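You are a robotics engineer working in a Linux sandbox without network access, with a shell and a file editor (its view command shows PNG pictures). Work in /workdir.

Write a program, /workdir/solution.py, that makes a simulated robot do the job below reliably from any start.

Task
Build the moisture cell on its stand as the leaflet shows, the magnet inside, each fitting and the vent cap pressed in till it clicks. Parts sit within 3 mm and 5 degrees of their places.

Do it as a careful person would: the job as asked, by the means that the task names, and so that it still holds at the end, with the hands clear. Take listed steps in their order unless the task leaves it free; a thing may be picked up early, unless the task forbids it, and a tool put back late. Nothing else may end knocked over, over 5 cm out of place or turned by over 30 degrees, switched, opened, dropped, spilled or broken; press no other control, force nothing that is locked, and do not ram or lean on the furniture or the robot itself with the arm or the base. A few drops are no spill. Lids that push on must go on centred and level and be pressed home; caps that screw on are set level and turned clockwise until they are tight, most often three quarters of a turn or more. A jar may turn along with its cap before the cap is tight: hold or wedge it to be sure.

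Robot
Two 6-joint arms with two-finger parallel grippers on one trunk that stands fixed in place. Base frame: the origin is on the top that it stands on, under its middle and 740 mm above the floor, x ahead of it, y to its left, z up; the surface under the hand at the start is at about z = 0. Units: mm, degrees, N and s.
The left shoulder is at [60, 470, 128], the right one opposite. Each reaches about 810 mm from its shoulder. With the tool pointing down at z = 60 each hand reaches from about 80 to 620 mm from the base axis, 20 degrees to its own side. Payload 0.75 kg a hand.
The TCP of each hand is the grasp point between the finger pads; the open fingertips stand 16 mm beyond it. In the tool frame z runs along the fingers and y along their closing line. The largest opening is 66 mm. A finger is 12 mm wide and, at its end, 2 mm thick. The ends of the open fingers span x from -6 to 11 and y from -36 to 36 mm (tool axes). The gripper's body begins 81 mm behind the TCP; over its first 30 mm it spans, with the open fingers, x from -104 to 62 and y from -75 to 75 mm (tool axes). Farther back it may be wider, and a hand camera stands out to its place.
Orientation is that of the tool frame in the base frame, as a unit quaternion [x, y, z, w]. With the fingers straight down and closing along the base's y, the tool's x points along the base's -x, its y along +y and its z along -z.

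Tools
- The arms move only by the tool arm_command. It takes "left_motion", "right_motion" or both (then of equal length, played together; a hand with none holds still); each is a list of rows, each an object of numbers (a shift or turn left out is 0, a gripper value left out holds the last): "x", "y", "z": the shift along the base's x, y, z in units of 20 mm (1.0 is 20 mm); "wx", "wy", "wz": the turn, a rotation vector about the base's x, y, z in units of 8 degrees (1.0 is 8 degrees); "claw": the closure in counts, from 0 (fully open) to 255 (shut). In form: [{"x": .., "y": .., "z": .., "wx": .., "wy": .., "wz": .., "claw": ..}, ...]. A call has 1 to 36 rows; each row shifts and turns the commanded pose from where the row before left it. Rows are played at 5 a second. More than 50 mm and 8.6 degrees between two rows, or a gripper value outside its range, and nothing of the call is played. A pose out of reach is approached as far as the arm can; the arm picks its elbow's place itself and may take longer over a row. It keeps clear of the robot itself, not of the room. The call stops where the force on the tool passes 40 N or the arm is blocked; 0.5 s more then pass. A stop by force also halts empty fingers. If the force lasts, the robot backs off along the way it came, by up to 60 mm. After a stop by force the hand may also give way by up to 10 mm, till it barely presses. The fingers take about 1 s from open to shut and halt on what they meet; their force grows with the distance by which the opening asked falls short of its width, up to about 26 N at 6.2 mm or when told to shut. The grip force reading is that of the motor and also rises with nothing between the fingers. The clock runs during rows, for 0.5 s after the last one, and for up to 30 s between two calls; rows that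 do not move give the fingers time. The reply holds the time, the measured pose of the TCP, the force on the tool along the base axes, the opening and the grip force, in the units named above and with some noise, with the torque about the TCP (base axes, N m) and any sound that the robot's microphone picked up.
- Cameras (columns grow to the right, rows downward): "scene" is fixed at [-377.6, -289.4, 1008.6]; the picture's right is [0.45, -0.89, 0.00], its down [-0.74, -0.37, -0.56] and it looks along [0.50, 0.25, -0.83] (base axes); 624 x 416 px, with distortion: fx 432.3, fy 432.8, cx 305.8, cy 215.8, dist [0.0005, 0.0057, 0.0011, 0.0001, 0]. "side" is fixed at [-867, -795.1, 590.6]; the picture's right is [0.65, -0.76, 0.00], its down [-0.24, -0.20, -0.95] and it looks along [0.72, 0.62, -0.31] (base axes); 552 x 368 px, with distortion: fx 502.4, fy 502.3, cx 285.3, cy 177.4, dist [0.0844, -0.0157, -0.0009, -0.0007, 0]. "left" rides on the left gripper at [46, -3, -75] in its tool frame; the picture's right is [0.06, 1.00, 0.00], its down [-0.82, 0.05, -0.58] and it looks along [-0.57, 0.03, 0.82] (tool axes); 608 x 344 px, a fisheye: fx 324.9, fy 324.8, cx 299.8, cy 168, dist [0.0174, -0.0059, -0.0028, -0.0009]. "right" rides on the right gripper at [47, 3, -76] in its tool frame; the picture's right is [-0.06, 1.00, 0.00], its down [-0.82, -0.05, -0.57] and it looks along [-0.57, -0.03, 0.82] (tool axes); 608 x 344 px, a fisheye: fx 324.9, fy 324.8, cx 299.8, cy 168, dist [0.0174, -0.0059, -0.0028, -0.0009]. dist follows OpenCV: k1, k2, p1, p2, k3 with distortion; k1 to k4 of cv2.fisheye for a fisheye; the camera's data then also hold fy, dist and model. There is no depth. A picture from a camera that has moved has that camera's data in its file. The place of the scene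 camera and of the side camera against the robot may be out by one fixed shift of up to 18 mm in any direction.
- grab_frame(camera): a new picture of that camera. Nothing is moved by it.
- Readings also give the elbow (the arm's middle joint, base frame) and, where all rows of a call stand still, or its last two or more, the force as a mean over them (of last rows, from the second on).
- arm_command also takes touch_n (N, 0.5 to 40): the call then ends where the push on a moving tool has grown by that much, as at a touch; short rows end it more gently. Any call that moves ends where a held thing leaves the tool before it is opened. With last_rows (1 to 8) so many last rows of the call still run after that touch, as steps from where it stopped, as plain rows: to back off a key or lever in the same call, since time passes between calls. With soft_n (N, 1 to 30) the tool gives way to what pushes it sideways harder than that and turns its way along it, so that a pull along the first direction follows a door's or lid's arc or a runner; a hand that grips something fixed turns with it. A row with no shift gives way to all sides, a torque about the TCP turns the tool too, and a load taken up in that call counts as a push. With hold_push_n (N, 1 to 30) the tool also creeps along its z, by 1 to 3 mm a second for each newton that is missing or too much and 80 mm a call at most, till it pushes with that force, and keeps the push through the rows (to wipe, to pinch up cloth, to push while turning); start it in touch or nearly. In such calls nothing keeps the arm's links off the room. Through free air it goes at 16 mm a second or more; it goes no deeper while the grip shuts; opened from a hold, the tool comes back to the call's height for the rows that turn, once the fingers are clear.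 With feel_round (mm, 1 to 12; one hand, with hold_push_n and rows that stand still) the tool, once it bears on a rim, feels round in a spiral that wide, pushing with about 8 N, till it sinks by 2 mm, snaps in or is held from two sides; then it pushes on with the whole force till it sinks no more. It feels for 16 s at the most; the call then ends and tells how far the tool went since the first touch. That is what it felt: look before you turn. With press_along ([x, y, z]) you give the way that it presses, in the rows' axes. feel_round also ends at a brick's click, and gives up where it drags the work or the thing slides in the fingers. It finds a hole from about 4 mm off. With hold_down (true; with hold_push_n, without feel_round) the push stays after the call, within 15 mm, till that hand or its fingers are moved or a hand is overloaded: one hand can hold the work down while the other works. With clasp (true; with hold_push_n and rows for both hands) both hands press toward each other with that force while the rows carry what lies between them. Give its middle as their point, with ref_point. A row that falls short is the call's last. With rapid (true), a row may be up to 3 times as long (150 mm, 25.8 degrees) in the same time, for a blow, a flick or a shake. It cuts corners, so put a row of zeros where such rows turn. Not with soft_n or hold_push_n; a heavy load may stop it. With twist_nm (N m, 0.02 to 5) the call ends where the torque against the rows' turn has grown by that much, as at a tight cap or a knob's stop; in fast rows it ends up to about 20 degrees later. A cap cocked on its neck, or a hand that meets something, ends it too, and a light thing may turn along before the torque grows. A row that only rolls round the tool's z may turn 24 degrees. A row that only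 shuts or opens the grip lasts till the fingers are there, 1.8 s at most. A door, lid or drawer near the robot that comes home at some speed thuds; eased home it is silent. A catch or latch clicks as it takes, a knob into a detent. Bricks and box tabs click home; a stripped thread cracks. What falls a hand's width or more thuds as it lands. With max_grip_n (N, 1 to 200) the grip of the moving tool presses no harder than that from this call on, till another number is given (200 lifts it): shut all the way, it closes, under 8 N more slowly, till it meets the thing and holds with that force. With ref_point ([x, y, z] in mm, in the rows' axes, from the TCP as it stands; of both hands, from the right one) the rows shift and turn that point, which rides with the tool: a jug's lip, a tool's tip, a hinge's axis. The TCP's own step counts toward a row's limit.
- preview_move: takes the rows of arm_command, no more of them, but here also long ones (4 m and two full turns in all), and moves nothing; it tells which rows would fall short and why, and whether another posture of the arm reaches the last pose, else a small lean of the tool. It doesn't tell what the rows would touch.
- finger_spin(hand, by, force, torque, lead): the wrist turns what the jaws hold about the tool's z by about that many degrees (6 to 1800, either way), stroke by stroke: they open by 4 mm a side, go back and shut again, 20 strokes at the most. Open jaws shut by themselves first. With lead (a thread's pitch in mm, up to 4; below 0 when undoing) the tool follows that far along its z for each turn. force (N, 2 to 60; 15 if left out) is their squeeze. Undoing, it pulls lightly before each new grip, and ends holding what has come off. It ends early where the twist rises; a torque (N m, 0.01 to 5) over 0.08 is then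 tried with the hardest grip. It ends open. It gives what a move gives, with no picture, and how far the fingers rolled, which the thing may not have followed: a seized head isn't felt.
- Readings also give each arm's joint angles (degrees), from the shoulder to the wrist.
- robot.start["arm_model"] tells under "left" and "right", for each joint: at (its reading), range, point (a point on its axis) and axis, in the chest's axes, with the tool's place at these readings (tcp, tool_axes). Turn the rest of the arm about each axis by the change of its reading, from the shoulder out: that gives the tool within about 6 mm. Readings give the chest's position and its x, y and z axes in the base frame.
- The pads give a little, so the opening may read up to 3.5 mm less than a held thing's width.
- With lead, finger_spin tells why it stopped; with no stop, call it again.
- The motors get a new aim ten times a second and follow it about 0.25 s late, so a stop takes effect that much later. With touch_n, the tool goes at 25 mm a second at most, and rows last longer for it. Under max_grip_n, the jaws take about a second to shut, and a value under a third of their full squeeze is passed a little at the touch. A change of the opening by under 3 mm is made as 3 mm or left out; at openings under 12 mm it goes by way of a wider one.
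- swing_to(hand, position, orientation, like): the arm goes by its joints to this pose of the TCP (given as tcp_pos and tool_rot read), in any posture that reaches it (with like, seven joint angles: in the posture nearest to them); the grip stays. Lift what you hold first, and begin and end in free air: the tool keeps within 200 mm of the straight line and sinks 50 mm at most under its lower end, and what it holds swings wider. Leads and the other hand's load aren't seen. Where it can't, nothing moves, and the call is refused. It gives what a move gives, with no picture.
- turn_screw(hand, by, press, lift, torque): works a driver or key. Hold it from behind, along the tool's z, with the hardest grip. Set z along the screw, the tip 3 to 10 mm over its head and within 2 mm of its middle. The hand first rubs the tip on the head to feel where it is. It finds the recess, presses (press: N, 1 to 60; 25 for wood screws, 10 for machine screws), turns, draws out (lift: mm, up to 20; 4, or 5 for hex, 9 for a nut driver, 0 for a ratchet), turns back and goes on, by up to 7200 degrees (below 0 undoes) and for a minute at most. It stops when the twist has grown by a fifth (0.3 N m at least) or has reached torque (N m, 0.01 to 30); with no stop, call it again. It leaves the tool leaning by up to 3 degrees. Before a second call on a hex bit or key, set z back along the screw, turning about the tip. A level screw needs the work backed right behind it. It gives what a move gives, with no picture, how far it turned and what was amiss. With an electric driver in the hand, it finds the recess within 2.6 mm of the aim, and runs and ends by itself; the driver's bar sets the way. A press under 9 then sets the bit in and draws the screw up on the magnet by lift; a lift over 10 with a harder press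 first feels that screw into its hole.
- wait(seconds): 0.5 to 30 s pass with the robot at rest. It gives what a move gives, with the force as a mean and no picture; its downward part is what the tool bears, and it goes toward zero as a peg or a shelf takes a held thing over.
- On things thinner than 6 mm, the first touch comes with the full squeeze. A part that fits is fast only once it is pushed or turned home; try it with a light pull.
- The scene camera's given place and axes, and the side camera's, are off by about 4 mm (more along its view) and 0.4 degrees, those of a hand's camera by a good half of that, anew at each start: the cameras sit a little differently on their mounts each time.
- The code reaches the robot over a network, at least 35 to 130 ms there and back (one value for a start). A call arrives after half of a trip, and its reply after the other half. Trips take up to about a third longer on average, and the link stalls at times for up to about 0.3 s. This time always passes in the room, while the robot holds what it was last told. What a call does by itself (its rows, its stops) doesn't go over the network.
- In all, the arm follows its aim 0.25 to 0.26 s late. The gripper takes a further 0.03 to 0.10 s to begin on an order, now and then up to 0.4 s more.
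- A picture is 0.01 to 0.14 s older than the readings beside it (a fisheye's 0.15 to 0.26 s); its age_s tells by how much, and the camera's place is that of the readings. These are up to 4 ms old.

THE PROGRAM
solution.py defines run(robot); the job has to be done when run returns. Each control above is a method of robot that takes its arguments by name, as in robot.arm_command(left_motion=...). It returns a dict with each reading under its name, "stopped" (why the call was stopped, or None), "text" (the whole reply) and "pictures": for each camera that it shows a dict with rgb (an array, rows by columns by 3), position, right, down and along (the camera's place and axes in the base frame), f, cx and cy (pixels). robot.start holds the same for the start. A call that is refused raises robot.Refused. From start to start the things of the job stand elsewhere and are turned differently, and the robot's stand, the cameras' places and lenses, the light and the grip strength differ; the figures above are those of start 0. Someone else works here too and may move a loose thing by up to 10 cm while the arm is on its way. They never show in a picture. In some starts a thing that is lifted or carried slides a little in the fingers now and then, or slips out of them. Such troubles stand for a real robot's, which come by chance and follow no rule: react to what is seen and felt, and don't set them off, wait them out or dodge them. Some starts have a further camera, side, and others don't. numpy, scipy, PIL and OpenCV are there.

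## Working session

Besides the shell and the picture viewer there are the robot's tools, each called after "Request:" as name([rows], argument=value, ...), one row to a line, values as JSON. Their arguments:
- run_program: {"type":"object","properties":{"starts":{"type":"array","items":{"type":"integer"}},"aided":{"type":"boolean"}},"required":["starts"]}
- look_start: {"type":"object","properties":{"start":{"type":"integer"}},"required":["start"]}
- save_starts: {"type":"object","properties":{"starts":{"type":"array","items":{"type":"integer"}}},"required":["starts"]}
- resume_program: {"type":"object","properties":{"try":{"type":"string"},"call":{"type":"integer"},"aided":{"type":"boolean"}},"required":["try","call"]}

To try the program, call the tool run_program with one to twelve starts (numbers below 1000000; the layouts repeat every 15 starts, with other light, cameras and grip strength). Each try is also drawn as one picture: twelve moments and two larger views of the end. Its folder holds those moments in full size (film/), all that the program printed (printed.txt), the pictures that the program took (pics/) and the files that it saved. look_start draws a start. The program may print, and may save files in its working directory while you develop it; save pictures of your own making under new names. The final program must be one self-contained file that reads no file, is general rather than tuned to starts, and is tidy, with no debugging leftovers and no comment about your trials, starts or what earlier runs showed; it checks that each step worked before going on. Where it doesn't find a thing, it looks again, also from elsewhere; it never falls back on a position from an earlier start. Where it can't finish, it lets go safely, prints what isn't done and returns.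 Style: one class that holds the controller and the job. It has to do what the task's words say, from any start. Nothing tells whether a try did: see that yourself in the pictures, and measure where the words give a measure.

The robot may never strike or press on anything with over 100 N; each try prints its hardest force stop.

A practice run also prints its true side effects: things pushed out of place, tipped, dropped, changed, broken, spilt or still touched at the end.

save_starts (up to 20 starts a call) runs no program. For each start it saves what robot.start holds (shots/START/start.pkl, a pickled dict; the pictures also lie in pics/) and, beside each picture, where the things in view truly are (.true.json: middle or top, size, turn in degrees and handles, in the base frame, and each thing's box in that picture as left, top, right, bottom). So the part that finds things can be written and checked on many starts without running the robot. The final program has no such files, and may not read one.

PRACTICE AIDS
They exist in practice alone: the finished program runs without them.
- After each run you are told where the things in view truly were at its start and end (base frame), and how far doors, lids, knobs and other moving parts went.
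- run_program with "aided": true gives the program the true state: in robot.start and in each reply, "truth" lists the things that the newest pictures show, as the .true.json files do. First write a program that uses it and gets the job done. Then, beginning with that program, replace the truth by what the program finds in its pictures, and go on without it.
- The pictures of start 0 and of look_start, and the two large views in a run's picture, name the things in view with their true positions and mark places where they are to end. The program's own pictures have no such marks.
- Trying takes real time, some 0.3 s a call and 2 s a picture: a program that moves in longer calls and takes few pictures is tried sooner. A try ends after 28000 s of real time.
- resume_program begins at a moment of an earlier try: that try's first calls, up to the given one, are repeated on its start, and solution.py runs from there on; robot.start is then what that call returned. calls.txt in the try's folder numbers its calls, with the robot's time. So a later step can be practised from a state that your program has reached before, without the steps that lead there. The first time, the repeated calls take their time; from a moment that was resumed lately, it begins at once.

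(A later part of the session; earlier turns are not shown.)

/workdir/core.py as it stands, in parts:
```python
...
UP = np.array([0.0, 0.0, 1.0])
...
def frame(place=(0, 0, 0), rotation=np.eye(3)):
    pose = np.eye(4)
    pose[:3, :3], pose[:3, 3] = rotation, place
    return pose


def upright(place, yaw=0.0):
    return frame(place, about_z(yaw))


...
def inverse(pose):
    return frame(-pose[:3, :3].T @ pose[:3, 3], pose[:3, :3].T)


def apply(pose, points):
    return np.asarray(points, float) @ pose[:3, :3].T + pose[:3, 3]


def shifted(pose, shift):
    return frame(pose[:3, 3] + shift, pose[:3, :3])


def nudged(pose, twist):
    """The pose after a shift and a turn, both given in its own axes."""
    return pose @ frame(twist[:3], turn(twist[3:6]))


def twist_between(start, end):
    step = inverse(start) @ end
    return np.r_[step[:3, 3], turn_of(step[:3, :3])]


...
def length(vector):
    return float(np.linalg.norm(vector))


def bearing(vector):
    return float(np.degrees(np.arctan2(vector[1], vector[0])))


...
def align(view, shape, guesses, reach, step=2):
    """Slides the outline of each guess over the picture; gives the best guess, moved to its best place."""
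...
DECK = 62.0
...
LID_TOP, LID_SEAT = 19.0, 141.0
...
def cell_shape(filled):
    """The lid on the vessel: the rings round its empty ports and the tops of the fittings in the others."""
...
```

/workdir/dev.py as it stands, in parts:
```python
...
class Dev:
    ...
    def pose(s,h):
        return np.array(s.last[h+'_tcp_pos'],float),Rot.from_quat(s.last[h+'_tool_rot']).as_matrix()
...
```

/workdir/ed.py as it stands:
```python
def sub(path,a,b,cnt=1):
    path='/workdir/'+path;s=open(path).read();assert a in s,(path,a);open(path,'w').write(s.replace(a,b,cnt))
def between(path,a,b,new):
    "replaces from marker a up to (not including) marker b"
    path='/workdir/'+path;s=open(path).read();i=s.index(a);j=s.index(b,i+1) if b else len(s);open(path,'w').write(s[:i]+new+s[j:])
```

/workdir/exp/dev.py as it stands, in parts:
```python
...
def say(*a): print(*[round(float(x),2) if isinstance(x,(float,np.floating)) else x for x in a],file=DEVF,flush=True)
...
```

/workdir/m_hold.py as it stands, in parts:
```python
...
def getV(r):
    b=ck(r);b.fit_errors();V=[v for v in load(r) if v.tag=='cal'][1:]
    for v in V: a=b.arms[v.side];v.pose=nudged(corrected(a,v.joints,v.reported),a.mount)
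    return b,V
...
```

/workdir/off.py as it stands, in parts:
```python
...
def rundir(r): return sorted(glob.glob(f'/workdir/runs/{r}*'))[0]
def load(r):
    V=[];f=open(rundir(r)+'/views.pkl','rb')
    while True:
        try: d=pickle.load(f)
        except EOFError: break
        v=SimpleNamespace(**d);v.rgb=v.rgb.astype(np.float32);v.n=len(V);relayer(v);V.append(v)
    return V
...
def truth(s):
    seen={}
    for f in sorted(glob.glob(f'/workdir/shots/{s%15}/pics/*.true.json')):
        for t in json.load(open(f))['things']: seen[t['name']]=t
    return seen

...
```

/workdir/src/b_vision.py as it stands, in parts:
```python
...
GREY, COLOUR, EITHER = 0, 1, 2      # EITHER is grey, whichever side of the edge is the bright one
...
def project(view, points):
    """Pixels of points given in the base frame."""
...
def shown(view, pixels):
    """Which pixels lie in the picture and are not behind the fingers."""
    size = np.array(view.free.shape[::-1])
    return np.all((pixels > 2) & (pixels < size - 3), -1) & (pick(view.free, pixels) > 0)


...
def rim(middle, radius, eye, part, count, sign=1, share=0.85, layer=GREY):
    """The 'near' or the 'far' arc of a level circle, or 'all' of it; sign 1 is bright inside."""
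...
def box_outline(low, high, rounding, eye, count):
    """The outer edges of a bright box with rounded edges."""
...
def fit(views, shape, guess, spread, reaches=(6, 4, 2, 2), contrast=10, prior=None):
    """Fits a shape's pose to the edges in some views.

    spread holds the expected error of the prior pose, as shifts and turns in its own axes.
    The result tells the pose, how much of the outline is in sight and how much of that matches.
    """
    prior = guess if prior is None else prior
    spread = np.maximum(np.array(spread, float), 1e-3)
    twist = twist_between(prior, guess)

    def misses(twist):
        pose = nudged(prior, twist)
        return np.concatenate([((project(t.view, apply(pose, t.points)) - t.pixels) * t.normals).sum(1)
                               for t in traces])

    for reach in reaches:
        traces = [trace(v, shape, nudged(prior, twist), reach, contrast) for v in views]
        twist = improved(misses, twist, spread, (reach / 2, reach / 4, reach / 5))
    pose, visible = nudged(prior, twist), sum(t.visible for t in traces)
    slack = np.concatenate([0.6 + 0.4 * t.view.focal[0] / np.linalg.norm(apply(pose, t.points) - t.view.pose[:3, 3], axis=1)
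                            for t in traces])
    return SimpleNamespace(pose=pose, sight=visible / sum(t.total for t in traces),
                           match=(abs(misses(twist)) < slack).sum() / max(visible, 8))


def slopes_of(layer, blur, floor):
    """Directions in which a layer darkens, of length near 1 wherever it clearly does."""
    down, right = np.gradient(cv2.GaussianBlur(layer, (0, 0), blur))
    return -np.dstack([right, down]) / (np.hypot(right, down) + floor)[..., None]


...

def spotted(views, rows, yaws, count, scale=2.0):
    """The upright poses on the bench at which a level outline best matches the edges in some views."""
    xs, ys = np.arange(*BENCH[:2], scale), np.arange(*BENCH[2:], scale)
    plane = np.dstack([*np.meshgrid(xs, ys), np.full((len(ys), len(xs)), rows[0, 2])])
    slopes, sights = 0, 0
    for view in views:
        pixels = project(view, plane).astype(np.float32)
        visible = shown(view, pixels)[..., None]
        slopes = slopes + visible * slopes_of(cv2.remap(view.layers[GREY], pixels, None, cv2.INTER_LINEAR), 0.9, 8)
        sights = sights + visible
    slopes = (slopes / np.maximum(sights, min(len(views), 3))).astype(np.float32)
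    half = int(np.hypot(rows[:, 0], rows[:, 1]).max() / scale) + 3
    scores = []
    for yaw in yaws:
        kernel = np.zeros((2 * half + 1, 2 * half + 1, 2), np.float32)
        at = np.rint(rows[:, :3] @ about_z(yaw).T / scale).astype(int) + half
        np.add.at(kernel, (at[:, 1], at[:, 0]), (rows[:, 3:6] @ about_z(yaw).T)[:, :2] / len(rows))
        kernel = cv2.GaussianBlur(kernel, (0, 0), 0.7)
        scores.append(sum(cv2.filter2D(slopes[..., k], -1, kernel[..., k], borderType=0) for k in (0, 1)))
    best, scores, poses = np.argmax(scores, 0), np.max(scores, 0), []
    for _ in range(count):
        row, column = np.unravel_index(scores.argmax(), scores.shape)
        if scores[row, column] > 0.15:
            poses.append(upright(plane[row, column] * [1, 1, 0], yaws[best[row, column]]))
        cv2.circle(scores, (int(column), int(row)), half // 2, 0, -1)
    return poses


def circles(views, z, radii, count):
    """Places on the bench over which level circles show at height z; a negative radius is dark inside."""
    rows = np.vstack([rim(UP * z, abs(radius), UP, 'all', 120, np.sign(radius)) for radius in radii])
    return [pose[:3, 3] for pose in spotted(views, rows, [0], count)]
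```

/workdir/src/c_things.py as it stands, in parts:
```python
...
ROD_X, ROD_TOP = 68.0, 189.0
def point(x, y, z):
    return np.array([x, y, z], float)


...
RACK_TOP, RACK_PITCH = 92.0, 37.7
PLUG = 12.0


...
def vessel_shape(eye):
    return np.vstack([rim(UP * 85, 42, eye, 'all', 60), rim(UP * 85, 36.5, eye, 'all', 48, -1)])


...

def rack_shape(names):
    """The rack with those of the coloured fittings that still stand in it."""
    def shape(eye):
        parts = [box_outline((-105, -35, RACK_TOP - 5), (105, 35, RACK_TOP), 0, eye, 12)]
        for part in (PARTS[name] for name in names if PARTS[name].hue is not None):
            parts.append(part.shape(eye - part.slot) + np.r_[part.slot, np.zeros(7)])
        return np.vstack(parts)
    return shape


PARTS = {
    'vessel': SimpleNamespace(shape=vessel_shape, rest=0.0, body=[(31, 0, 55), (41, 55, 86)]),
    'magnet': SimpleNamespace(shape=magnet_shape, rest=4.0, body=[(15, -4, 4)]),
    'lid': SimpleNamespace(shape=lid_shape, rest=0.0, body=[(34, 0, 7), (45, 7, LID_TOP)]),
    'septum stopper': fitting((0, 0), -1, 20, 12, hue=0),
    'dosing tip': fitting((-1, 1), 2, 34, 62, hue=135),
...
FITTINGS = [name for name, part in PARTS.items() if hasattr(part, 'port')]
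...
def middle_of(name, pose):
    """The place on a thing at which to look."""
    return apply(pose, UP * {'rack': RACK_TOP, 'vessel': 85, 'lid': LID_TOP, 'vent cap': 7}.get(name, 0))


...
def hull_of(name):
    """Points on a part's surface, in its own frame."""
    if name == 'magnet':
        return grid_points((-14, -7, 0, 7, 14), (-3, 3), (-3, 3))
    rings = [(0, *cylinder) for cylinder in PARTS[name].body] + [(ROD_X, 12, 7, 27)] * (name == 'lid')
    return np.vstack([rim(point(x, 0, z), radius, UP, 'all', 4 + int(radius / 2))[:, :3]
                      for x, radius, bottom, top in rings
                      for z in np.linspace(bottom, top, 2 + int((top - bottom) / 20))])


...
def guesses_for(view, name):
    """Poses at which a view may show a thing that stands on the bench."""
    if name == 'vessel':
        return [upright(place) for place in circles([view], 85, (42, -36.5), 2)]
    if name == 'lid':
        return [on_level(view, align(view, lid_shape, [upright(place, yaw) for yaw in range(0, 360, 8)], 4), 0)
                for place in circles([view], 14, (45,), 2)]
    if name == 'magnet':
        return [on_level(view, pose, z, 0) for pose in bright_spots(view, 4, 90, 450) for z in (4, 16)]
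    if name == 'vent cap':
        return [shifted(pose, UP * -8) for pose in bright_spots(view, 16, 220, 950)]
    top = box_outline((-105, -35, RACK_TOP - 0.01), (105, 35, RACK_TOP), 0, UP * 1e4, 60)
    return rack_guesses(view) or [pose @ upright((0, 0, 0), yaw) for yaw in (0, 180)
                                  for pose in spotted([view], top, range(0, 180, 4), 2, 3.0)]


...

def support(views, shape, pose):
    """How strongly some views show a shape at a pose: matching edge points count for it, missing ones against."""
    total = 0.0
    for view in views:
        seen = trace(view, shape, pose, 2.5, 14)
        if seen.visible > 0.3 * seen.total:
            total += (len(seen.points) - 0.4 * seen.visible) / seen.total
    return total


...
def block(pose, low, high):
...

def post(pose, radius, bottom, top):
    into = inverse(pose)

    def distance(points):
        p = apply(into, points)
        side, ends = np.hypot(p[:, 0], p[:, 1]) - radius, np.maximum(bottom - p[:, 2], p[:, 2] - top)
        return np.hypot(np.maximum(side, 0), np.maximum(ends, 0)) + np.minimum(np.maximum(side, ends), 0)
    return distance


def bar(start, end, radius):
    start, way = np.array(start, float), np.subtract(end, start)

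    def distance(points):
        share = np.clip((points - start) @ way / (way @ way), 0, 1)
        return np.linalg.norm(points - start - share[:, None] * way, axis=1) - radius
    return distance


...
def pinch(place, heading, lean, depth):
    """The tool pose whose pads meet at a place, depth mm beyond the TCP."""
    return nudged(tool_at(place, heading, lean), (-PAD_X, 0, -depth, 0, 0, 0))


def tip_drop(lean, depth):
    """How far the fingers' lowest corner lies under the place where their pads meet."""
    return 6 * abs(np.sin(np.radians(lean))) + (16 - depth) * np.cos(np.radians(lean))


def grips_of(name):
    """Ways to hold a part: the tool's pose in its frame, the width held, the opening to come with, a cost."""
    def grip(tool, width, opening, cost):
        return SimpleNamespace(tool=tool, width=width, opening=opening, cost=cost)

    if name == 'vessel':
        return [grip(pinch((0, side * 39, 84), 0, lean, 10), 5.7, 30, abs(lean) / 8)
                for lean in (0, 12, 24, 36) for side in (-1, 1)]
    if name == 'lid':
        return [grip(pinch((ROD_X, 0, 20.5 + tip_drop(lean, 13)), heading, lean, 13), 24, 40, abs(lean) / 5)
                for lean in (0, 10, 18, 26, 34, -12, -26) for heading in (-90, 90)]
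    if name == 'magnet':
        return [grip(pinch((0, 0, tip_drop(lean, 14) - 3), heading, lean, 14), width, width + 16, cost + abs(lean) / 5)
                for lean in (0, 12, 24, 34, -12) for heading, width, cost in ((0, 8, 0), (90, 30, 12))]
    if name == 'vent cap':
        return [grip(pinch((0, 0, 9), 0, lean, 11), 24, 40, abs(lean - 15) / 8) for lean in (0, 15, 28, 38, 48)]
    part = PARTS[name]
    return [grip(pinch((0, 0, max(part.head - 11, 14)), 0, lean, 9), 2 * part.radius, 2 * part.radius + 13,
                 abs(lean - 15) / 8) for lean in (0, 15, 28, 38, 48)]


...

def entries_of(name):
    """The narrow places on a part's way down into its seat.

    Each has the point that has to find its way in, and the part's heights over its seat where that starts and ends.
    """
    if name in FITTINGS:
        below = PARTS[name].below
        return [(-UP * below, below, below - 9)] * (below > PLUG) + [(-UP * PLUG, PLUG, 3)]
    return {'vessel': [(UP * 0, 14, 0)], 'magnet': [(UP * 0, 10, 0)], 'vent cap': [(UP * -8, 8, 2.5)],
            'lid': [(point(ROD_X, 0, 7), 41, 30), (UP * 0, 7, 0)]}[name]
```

View /workdir/v/m.png

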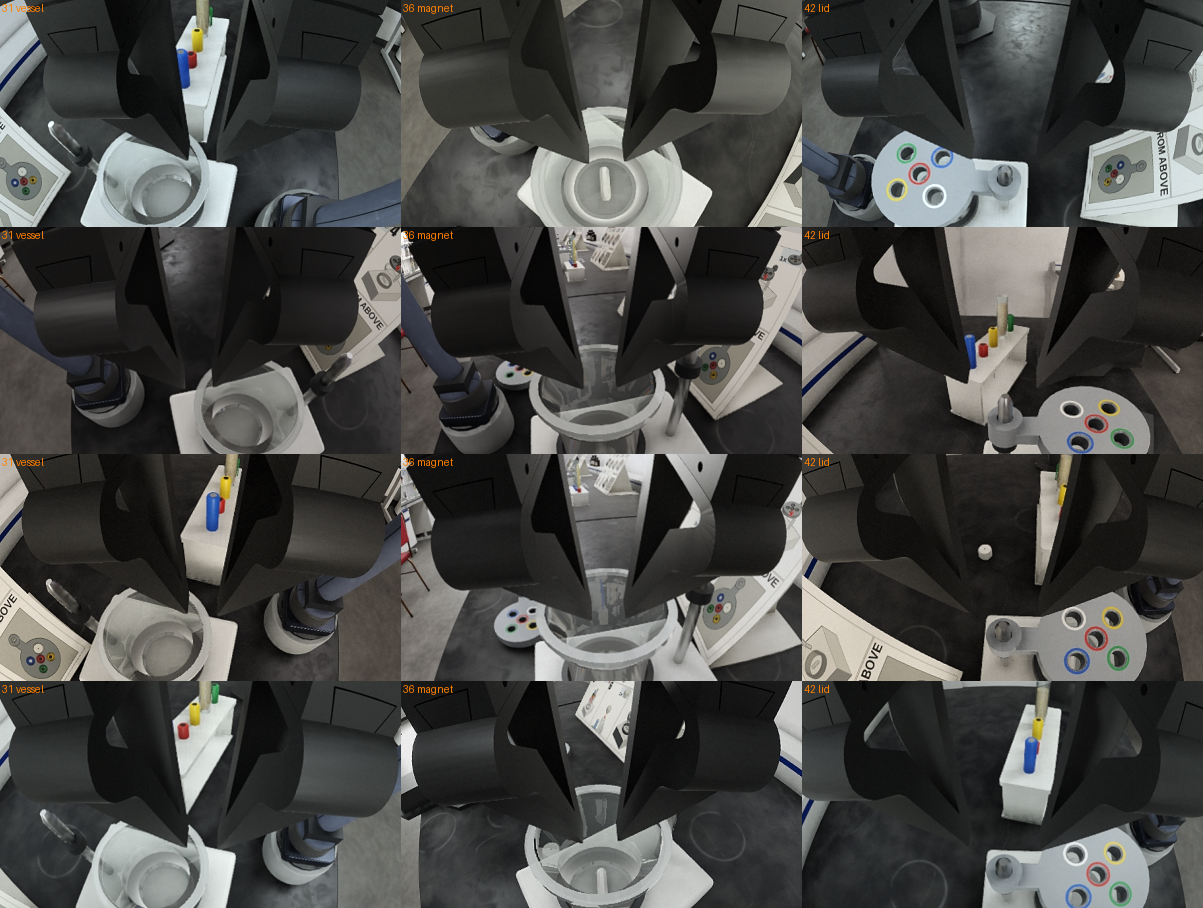

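```bash
cd /workdir && cp -r src /tmp/src_ctx4 && cat > /tmp/e1.py <<'E'
from ed import *
# ---- vision
sub('src/b_vision.py',"def spotted(views, rows, yaws, count, scale=2.0):\n    \"\"\"The upright poses on the bench at which a level outline best matches the edges in some views.\"\"\"",
"def spotted(views, rows, yaws, count, scale=2.0, floor=8.0):\n    \"\"\"The upright poses on the bench at which a level outline best matches the edges in some views.\"\"\"")
sub('src/b_vision.py',"""        slopes = slopes + visible * slopes_of(cv2.remap(view.layers[GREY], pixels, None, cv2.INTER_LINEAR), 0.9, 8)
""","""        flat = cv2.remap(view.layers[GREY], pixels, None, cv2.INTER_LINEAR)
        slopes = slopes + visible * slopes_of(flat, 0.9, floor)
""")
sub('src/b_vision.py',"""    slack = np.concatenate([0.6 + 0.4 * t.view.focal[0] / np.linalg.norm(apply(pose, t.points) - t.view.pose[:3, 3], axis=1)
                            for t in traces])
""","""    slack = 0.6 + 0.4 * np.concatenate([
        t.view.focal[0] / np.linalg.norm(apply(pose, t.points) - t.view.pose[:3, 3], axis=1) for t in traces])
""")
# ---- things
p='src/c_things.py'
sub(p,"PLUG = 12.0\n","HOLDER_TOP, SOCKET = 12.0, point(35, 0, 22)\nPLUG = 12.0\n")
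sub(p,"rim(UP * 85, 42, eye, 'all', 60), rim(UP * 85, 36.5, eye, 'all', 48, -1)","rim(UP * 87, 42, eye, 'all', 60), rim(UP * 87, 36.5, eye, 'all', 48, -1)")
sub(p,"'vessel': 85,","'vessel': 87,")
sub(p,"circles([view], 85, (42, -36.5), 2)","circles([view], 87, (42, -36.5), 2)")
sub(p,"""def rack_shape(names):""",'''def level_rectangle(half_length, half_width, z, count):
    """The edges of a level top that is brighter than what is round it."""
    return box_outline((-half_length, -half_width, z - 0.01), (half_length, half_width, z), 0, UP * 1e4, count)


def holder_shape(eye):
    """The dark plate for the small parts, and the hole of the socket on it."""
    return np.vstack([level_rectangle(60, 25, HOLDER_TOP, 14), rim(SOCKET, 8.6, eye, 'all', 24, -1)])


def rack_shape(names):''')
sub(p,"""    top = box_outline((-105, -35, RACK_TOP - 0.01), (105, 35, RACK_TOP), 0, UP * 1e4, 60)
""","""    top = level_rectangle(105, 35, RACK_TOP, 60)
""")
sub(p,"def support(views, shape, pose):",'''def find_holder(views):
    """The pose of the holder for the small parts; None if the views do not show it."""
    for guess in spotted(views, level_rectangle(60, 25, HOLDER_TOP, 40), range(0, 180, 3), 2, floor=1.0):
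        middle = apply(guess, UP * HOLDER_TOP)
        near = sorted((view for view in views if shown(view, project(view, middle))),
                      key=lambda view: length(view.pose[:3, 3] - middle))[:4]
        fits = [fit(near, holder_shape, guess @ upright((0, 0, 0), yaw), (4, 4, 0, 0, 0, 4), (5, 3, 2), 3)
                for yaw in (0, 180) if near]
        say('  holder', [(f.pose[:2, 3], round(bearing(f.pose[:3, 0])), round(f.match, 2), round(f.sight, 2)) for f in fits])
        if fits and max(seen.match for seen in fits) > 0.5:
            return max(fits, key=lambda seen: seen.match).pose
    return None


def support(views, shape, pose):''')
between(p,"def post(pose, radius, bottom, top):","def bar(",'''def post(pose, radius, bottom, top, bore=-1e3):
    into = inverse(pose)

    def distance(points):
        p = apply(into, points)
        out = np.hypot(p[:, 0], p[:, 1])
        side, ends = np.maximum(out - radius, bore - out), np.maximum(bottom - p[:, 2], p[:, 2] - top)
        return np.hypot(np.maximum(side, 0), np.maximum(ends, 0)) + np.minimum(np.maximum(side, ends), 0)
    return distance


''')
sub(p,"""    if name == 'magnet':
        return [bar(""","""    if name == 'holder':
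        return [block(pose, (-58.5, -23.5, 0), (58.5, 23.5, HOLDER_TOP))]
    if name == 'socket':
        pegs = [post(pose @ frame((x, y, 0)), 1.5, 0, HOLDER_TOP + 4) for x in (-36, -16) for y in (-6, 6)]
        return pegs + [post(pose @ frame(SOCKET), 12, -SOCKET[2], 0)]
    if name == 'vessel':
        return [post(pose, 31, 0, 62, 27.5), post(pose, 36, 62, 74, 30), post(pose, 41, 74, 86, 33.5)]
    if name == 'magnet':
        return [bar(""")
sub(p,"pinch((0, side * 39, 84), 0, lean, 10)","pinch((0, side * 39, 85.5), 0, lean, 10)")
between(p,"    if name == 'magnet':\n        return [grip(","    if name == 'vent cap':\n        return [grip(","""    if name == 'magnet':
        ways = [(0, heading, 8, 24, abs(heading) / 4) for heading in (0, -18, 18, -32, 32)]
        ways += [(aside, 90, 30, 42, 12 + 2 * abs(aside)) for aside in (0, -2.5, 2.5)]
        return [grip(pinch((0, aside, tip_drop(lean, 14) - 3), heading, lean, 14), width, opening, cost + abs(lean) / 5)
                for lean in (0, 12, 24, 34, -12) for aside, heading, width, opening, cost in ways]
""")
between(p,"def entries_of(name):",None,'''def entries_of(name):
    """The narrow places on a part's way down into its seat.

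    Each has the point that has to find its way in and three heights of the part over its seat:
    where that starts, where it is through at the latest, and how far to go.
    """
    if name in FITTINGS:
        below = PARTS[name].below
        return [(-UP * below, below, below - 4.5, below - 9)] * (below > PLUG) + [(-UP * PLUG, PLUG, 7.5, 3)]
    return {'vessel': [(UP * 0, 14, 2.5, -1)], 'magnet': [(UP * 0, 10, 5, 0)], 'vent cap': [(UP * -8, 8, 5.2, 2.5)],
            'lid': [(point(ROD_X, 0, 7), 41, 35.5, 30), (UP * 0, 7, 3, -0.5)]}[name]


''')
E
python3 /tmp/e1.py && python3 build.py && cat > m_hold3.py <<'E'
from m_hold import *
core.say=print
for r in sys.argv[1:]:
    s=int(rundir(r).split('start')[-1]);b,V=getV(r);t=truth(s).get('small parts holder')
    print(s,t and (t['centre'],t['yaw']%180));t=time.time();find_holder(V);print('   ',time.time()-t)
    W=[v for v in load(r) if v.tag=='magnet'][:2]
    if len(W)==2: find_holder(W)
E
python3 m_hold3.py 023_start0 023_start4 023_start6 023_start10 023_start11 023_start12 023_start13 023_start14 021_start2 021_start3 021_start5 021_start7 021_start8 021_start9
```

```text
0 ([60.0, -225.0, 11.0], 90.0)
  holder [(array([  60.6, -225.9]), 92, np.float64(0.65), np.float64(0.93)), (array([  61.0, -225.5]), -89, np.float64(0.41), np.float64(0.85))]
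    1.4017672538757324
  holder [(array([  61.2, -226.7]), 92, np.float64(0.84), np.float64(0.48)), (array([  61.0, -226.8]), -88, np.float64(0.45), np.float64(0.66))]
4 ([-1.0, -196.0, 11.0], 64.0)
  holder [(array([   2.0, -196.6]), 64, np.float64(0.68), np.float64(0.88)), (array([   2.1, -196.7]), -116, np.float64(0.47), np.float64(0.82))]
    1.354982852935791
  holder [(array([ 259.6, -306.9]), 67, np.float64(0.27), np.float64(0.87)), (array([ 259.6, -306.9]), -113, np.float64(0.32), np.float64(0.74))]
  holder [(array([ 113.4, -102.1]), 90, np.float64(0.3), np.float64(1.0)), (array([ 113.4, -102.1]), -90, np.float64(0.3), np.float64(1.0))]
6 ([77.0, -280.0, 11.0], 61.0)
  holder [(array([  77.8, -282.4]), 61, np.float64(0.85), np.float64(0.89)), (array([  78.3, -282.3]), -119, np.float64(0.57), np.float64(0.9))]
    1.2171316146850586
  holder [(array([  78.0, -282.0]), 61, np.float64(0.63), np.float64(0.94)), (array([  78.8, -281.1]), -119, np.float64(0.46), np.float64(0.98))]
10 ([60.0, -125.0, 11.0], 90.0)
  holder [(array([  59.6, -127.8]), 91, np.float64(0.6), np.float64(0.88)), (array([  59.9, -127.8]), -89, np.float64(0.43), np.float64(0.81))]
    1.3008167743682861
  holder [(array([ -36.8, -130.9]), 75, np.float64(0.15), np.float64(0.86)), (array([ -36.9, -131.4]), -105, np.float64(0.12), np.float64(0.9))]
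  holder [(array([ -21.5, -341.5]), 62, np.float64(0.04), np.float64(0.98)), (array([ -22.2, -342.0]), -119, np.float64(0.06), np.float64(0.98))]
11 None
  holder [(array([  68.1, -224.0]), 91, np.float64(0.73), np.float64(0.99)), (array([  68.1, -223.0]), -89, np.float64(0.57), np.float64(0.99))]
    1.2587742805480957
  holder [(array([ 360.6,   51.2]), 99, np.float64(0.23), np.float64(0.72)), (array([ 361.4,   50.9]), -80, np.float64(0.34), np.float64(0.7))]
  holder [(array([ 380.1, -239.5]), 157, np.float64(0.35), np.float64(1.0)), (array([ 380.1, -239.5]), -23, np.float64(0.35), np.float64(1.0))]
12 ([60.0, -125.0, 11.0], 90.0)
  holder [(array([  58.5, -123.1]), 90, np.float64(0.81), np.float64(0.92)), (array([  58.7, -123.0]), -90, np.float64(0.54), np.float64(0.84))]
    1.372049331665039
  holder [(array([  59.1, -121.9]), 89, np.float64(0.94), np.float64(0.42)), (array([  59.2, -121.9]), -91, np.float64(0.55), np.float64(0.72))]
13 None
  holder [(array([  70.9, -188.1]), 101, np.float64(0.79), np.float64(0.83)), (array([  70.9, -188.4]), -79, np.float64(0.49), np.float64(0.73))]
    1.3630247116088867
  holder [(array([ 33.7, -93.1]), 52, np.float64(0.08), np.float64(0.94)), (array([ 33.7, -93.1]), -128, np.float64(0.07), np.float64(0.94))]
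  holder []
14 ([60.0, -125.0, 11.0], 90.0)
  holder [(array([  59.6, -126.6]), 89, np.float64(0.69), np.float64(0.92)), (array([  59.5, -126.1]), -91, np.float64(0.43), np.float64(0.84))]
    1.3495821952819824
  holder [(array([ 481.5,   38.8]), 80, np.float64(0.06), np.float64(0.99)), (array([ 481.5,   38.8]), -100, np.float64(0.06), np.float64(0.99))]
  holder [(array([ 329.2,    9.4]), 146, np.float64(0.15), np.float64(0.91)), (array([ 330.9,   11.3]), -33, np.float64(0.12), np.float64(0.9))]
2 ([33.0, -260.0, 11.0], 121.0)
  holder [(array([  27.8, -260.4]), 121, np.float64(0.69), np.float64(0.87)), (array([  27.8, -260.5]), -59, np.float64(0.48), np.float64(0.72))]
    1.4529643058776855
  holder [(array([ 377.3,   34.6]), 7, np.float64(0.38), np.float64(0.99)), (array([ 377.3,   33.7]), -172, np.float64(0.28), np.float64(0.99))]
  holder [(array([-8.9, 44.9]), 6, np.float64(0.31), np.float64(1.0)), (array([-8.5, 46.6]), -172, np.float64(0.28), np.float64(0.99))]
3 ([60.0, -225.0, 11.0], 90.0)
  holder [(array([  59.9, -226.9]), 90, np.float64(0.84), np.float64(0.88)), (array([  59.8, -226.7]), -89, np.float64(0.54), np.float64(0.81))]
    1.3583118915557861
  holder [(array([ 171.8, -239.1]), 90, np.float64(0.31), np.float64(0.9)), (array([ 171.8, -239.1]), -90, np.float64(0.31), np.float64(0.9))]
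  holder [(array([ 119.9,    5.2]), 15, np.float64(0.24), np.float64(0.85)), (array([ 119.2,    5.6]), -166, np.float64(0.18), np.float64(0.85))]
5 None
  holder [(array([  61.1, -128.1]), 91, np.float64(0.62), np.float64(0.92)), (array([  61.2, -128.0]), -89, np.float64(0.42), np.float64(0.84))]
    1.2803761959075928
  holder []
  holder [(array([ 162.9, -334.2]), 49, np.float64(0.06), np.float64(0.81)), (array([ 162.7, -334.2]), -131, np.float64(0.05), np.float64(0.81))]
7 ([60.0, -125.0, 11.0], 90.0)
  holder [(array([  64.7, -125.3]), 91, np.float64(0.6), np.float64(0.92)), (array([  64.9, -125.0]), -89, np.float64(0.43), np.float64(0.84))]
    1.416825532913208
  holder [(array([  81.6,  203.3]), 83, np.float64(0.23), np.float64(0.7)), (array([  80.9,  203.2]), -98, np.float64(0.19), np.float64(0.85))]
  holder [(array([  76.8,  139.0]), 90, np.float64(0.3), np.float64(1.0)), (array([  77.0,  139.2]), -89, np.float64(0.38), np.float64(1.0))]
8 ([60.0, -125.0, 11.0], 90.0)
  holder [(array([  62.4, -123.8]), 90, np.float64(0.78), np.float64(0.99)), (array([  62.4, -123.7]), -90, np.float64(0.54), np.float64(0.99))]
    1.307772159576416
  holder [(array([ 279.5,   88.1]), 122, np.float64(0.16), np.float64(0.86)), (array([ 279.2,   89.8]), -58, np.float64(0.22), np.float64(0.85))]
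  holder [(array([ 413.2,   80.7]), 55, np.float64(0.17), np.float64(0.4)), (array([ 413.0,   81.3]), -125, np.float64(0.12), np.float64(0.61))]
9 ([60.0, -125.0, 11.0], 90.0)
  holder [(array([  58.2, -127.7]), 90, np.float64(0.87), np.float64(0.83)), (array([  57.9, -127.4]), -90, np.float64(0.57), np.float64(0.78))]
    1.27583646774292
  holder [(array([  51.1, -130.9]), 89, np.float64(0.72), np.float64(0.88)), (array([  51.2, -131.4]), -91, np.float64(0.48), np.float64(0.88))]
```

```bash
cd /workdir && python3 - <<'E'
from off import *
for r in ('023_start0','023_start4','023_start6','023_start10','023_start11','023_start12','023_start13','023_start14','021_start2','021_start7'):
    V=load(r);o=[]
    for tag in ('vessel','lid'):
        W=[v for v in V if v.tag==tag]
        if not W: continue
        v=W[-1];st=v.things['stand'];seat=shifted(st,UP*(DECK if tag=='vessel' else LID_SEAT))
        sh=vessel_shape if tag=='vessel' else cell_shape(())
        m=nudged(seat,(0,0,87 if tag=='vessel' else 19,0,0,0));sh2=lambda eye,sh=sh,h=(87 if tag=='vessel' else 19): sh(eye+UP*h)-np.r_[0,0,h,np.zeros(7)]
        f=fit([v],sh2,align(v,sh2,[m],12),(4,4,2,2,2,2*(tag=='lid')),(6,4,2,2),prior=m)
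        o.append(f"{tag} {twist_between(m,f.pose)} {f.match:.2f} {f.sight:.2f}")
    print(r,*o)
E
```

```text
023_start0 vessel [ 0.2  0.1  0.3  0.1 -0.4  0.0] 0.78 0.64 lid [-1.0 -0.0  1.1 -0.3  0.7  0.2] 1.00 0.88
023_start4 vessel [-0.8  0.7 -0.1 -0.1 -0.5 -0.0] 0.65 0.60 lid [-0.1 -0.4  0.8 -0.2  0.4  0.8] 1.00 0.98
023_start6 vessel [ 0.1  0.3 -0.1  0.2 -0.8  0.0] 0.62 0.56
023_start10 vessel [-1.0 -0.1 -0.0  0.1 -0.1  0.0] 0.69 0.57 lid [-0.3 -0.3  0.4 -0.2  0.1 -0.2] 0.99 0.88
023_start11 vessel [-0.1  0.9  0.9 -0.2 -0.0 -0.0] 0.72 0.50
023_start12 vessel [-0.9 -0.2 -0.3  0.2 -0.0 -0.0] 0.68 0.64 lid [-0.3  0.2  0.2 -0.1  0.3 -0.1] 1.00 0.90
023_start13 vessel [-0.6  0.1  0.7  0.2 -0.5 -0.0] 0.65 0.53
023_start14 vessel [-1.6  0.2  0.7 -0.1 -0.1 -0.0] 0.70 0.50 lid [-0.9 -0.3  0.8 -0.1  0.3 -0.5] 1.00 0.83
021_start2 vessel [-0.5 -0.2  0.4  0.1 -0.3  0.0] 0.69 0.60 lid [-0.1  0.4  0.4 -0.1  0.4 -0.3] 0.99 0.89
021_start7 vessel [-1.1 -0.2  0.5  0.0 -0.0 -0.0] 0.69 0.57 lid [ 0.0  0.1  0.8 -0.2  0.3 -0.1] 1.00 0.93
```

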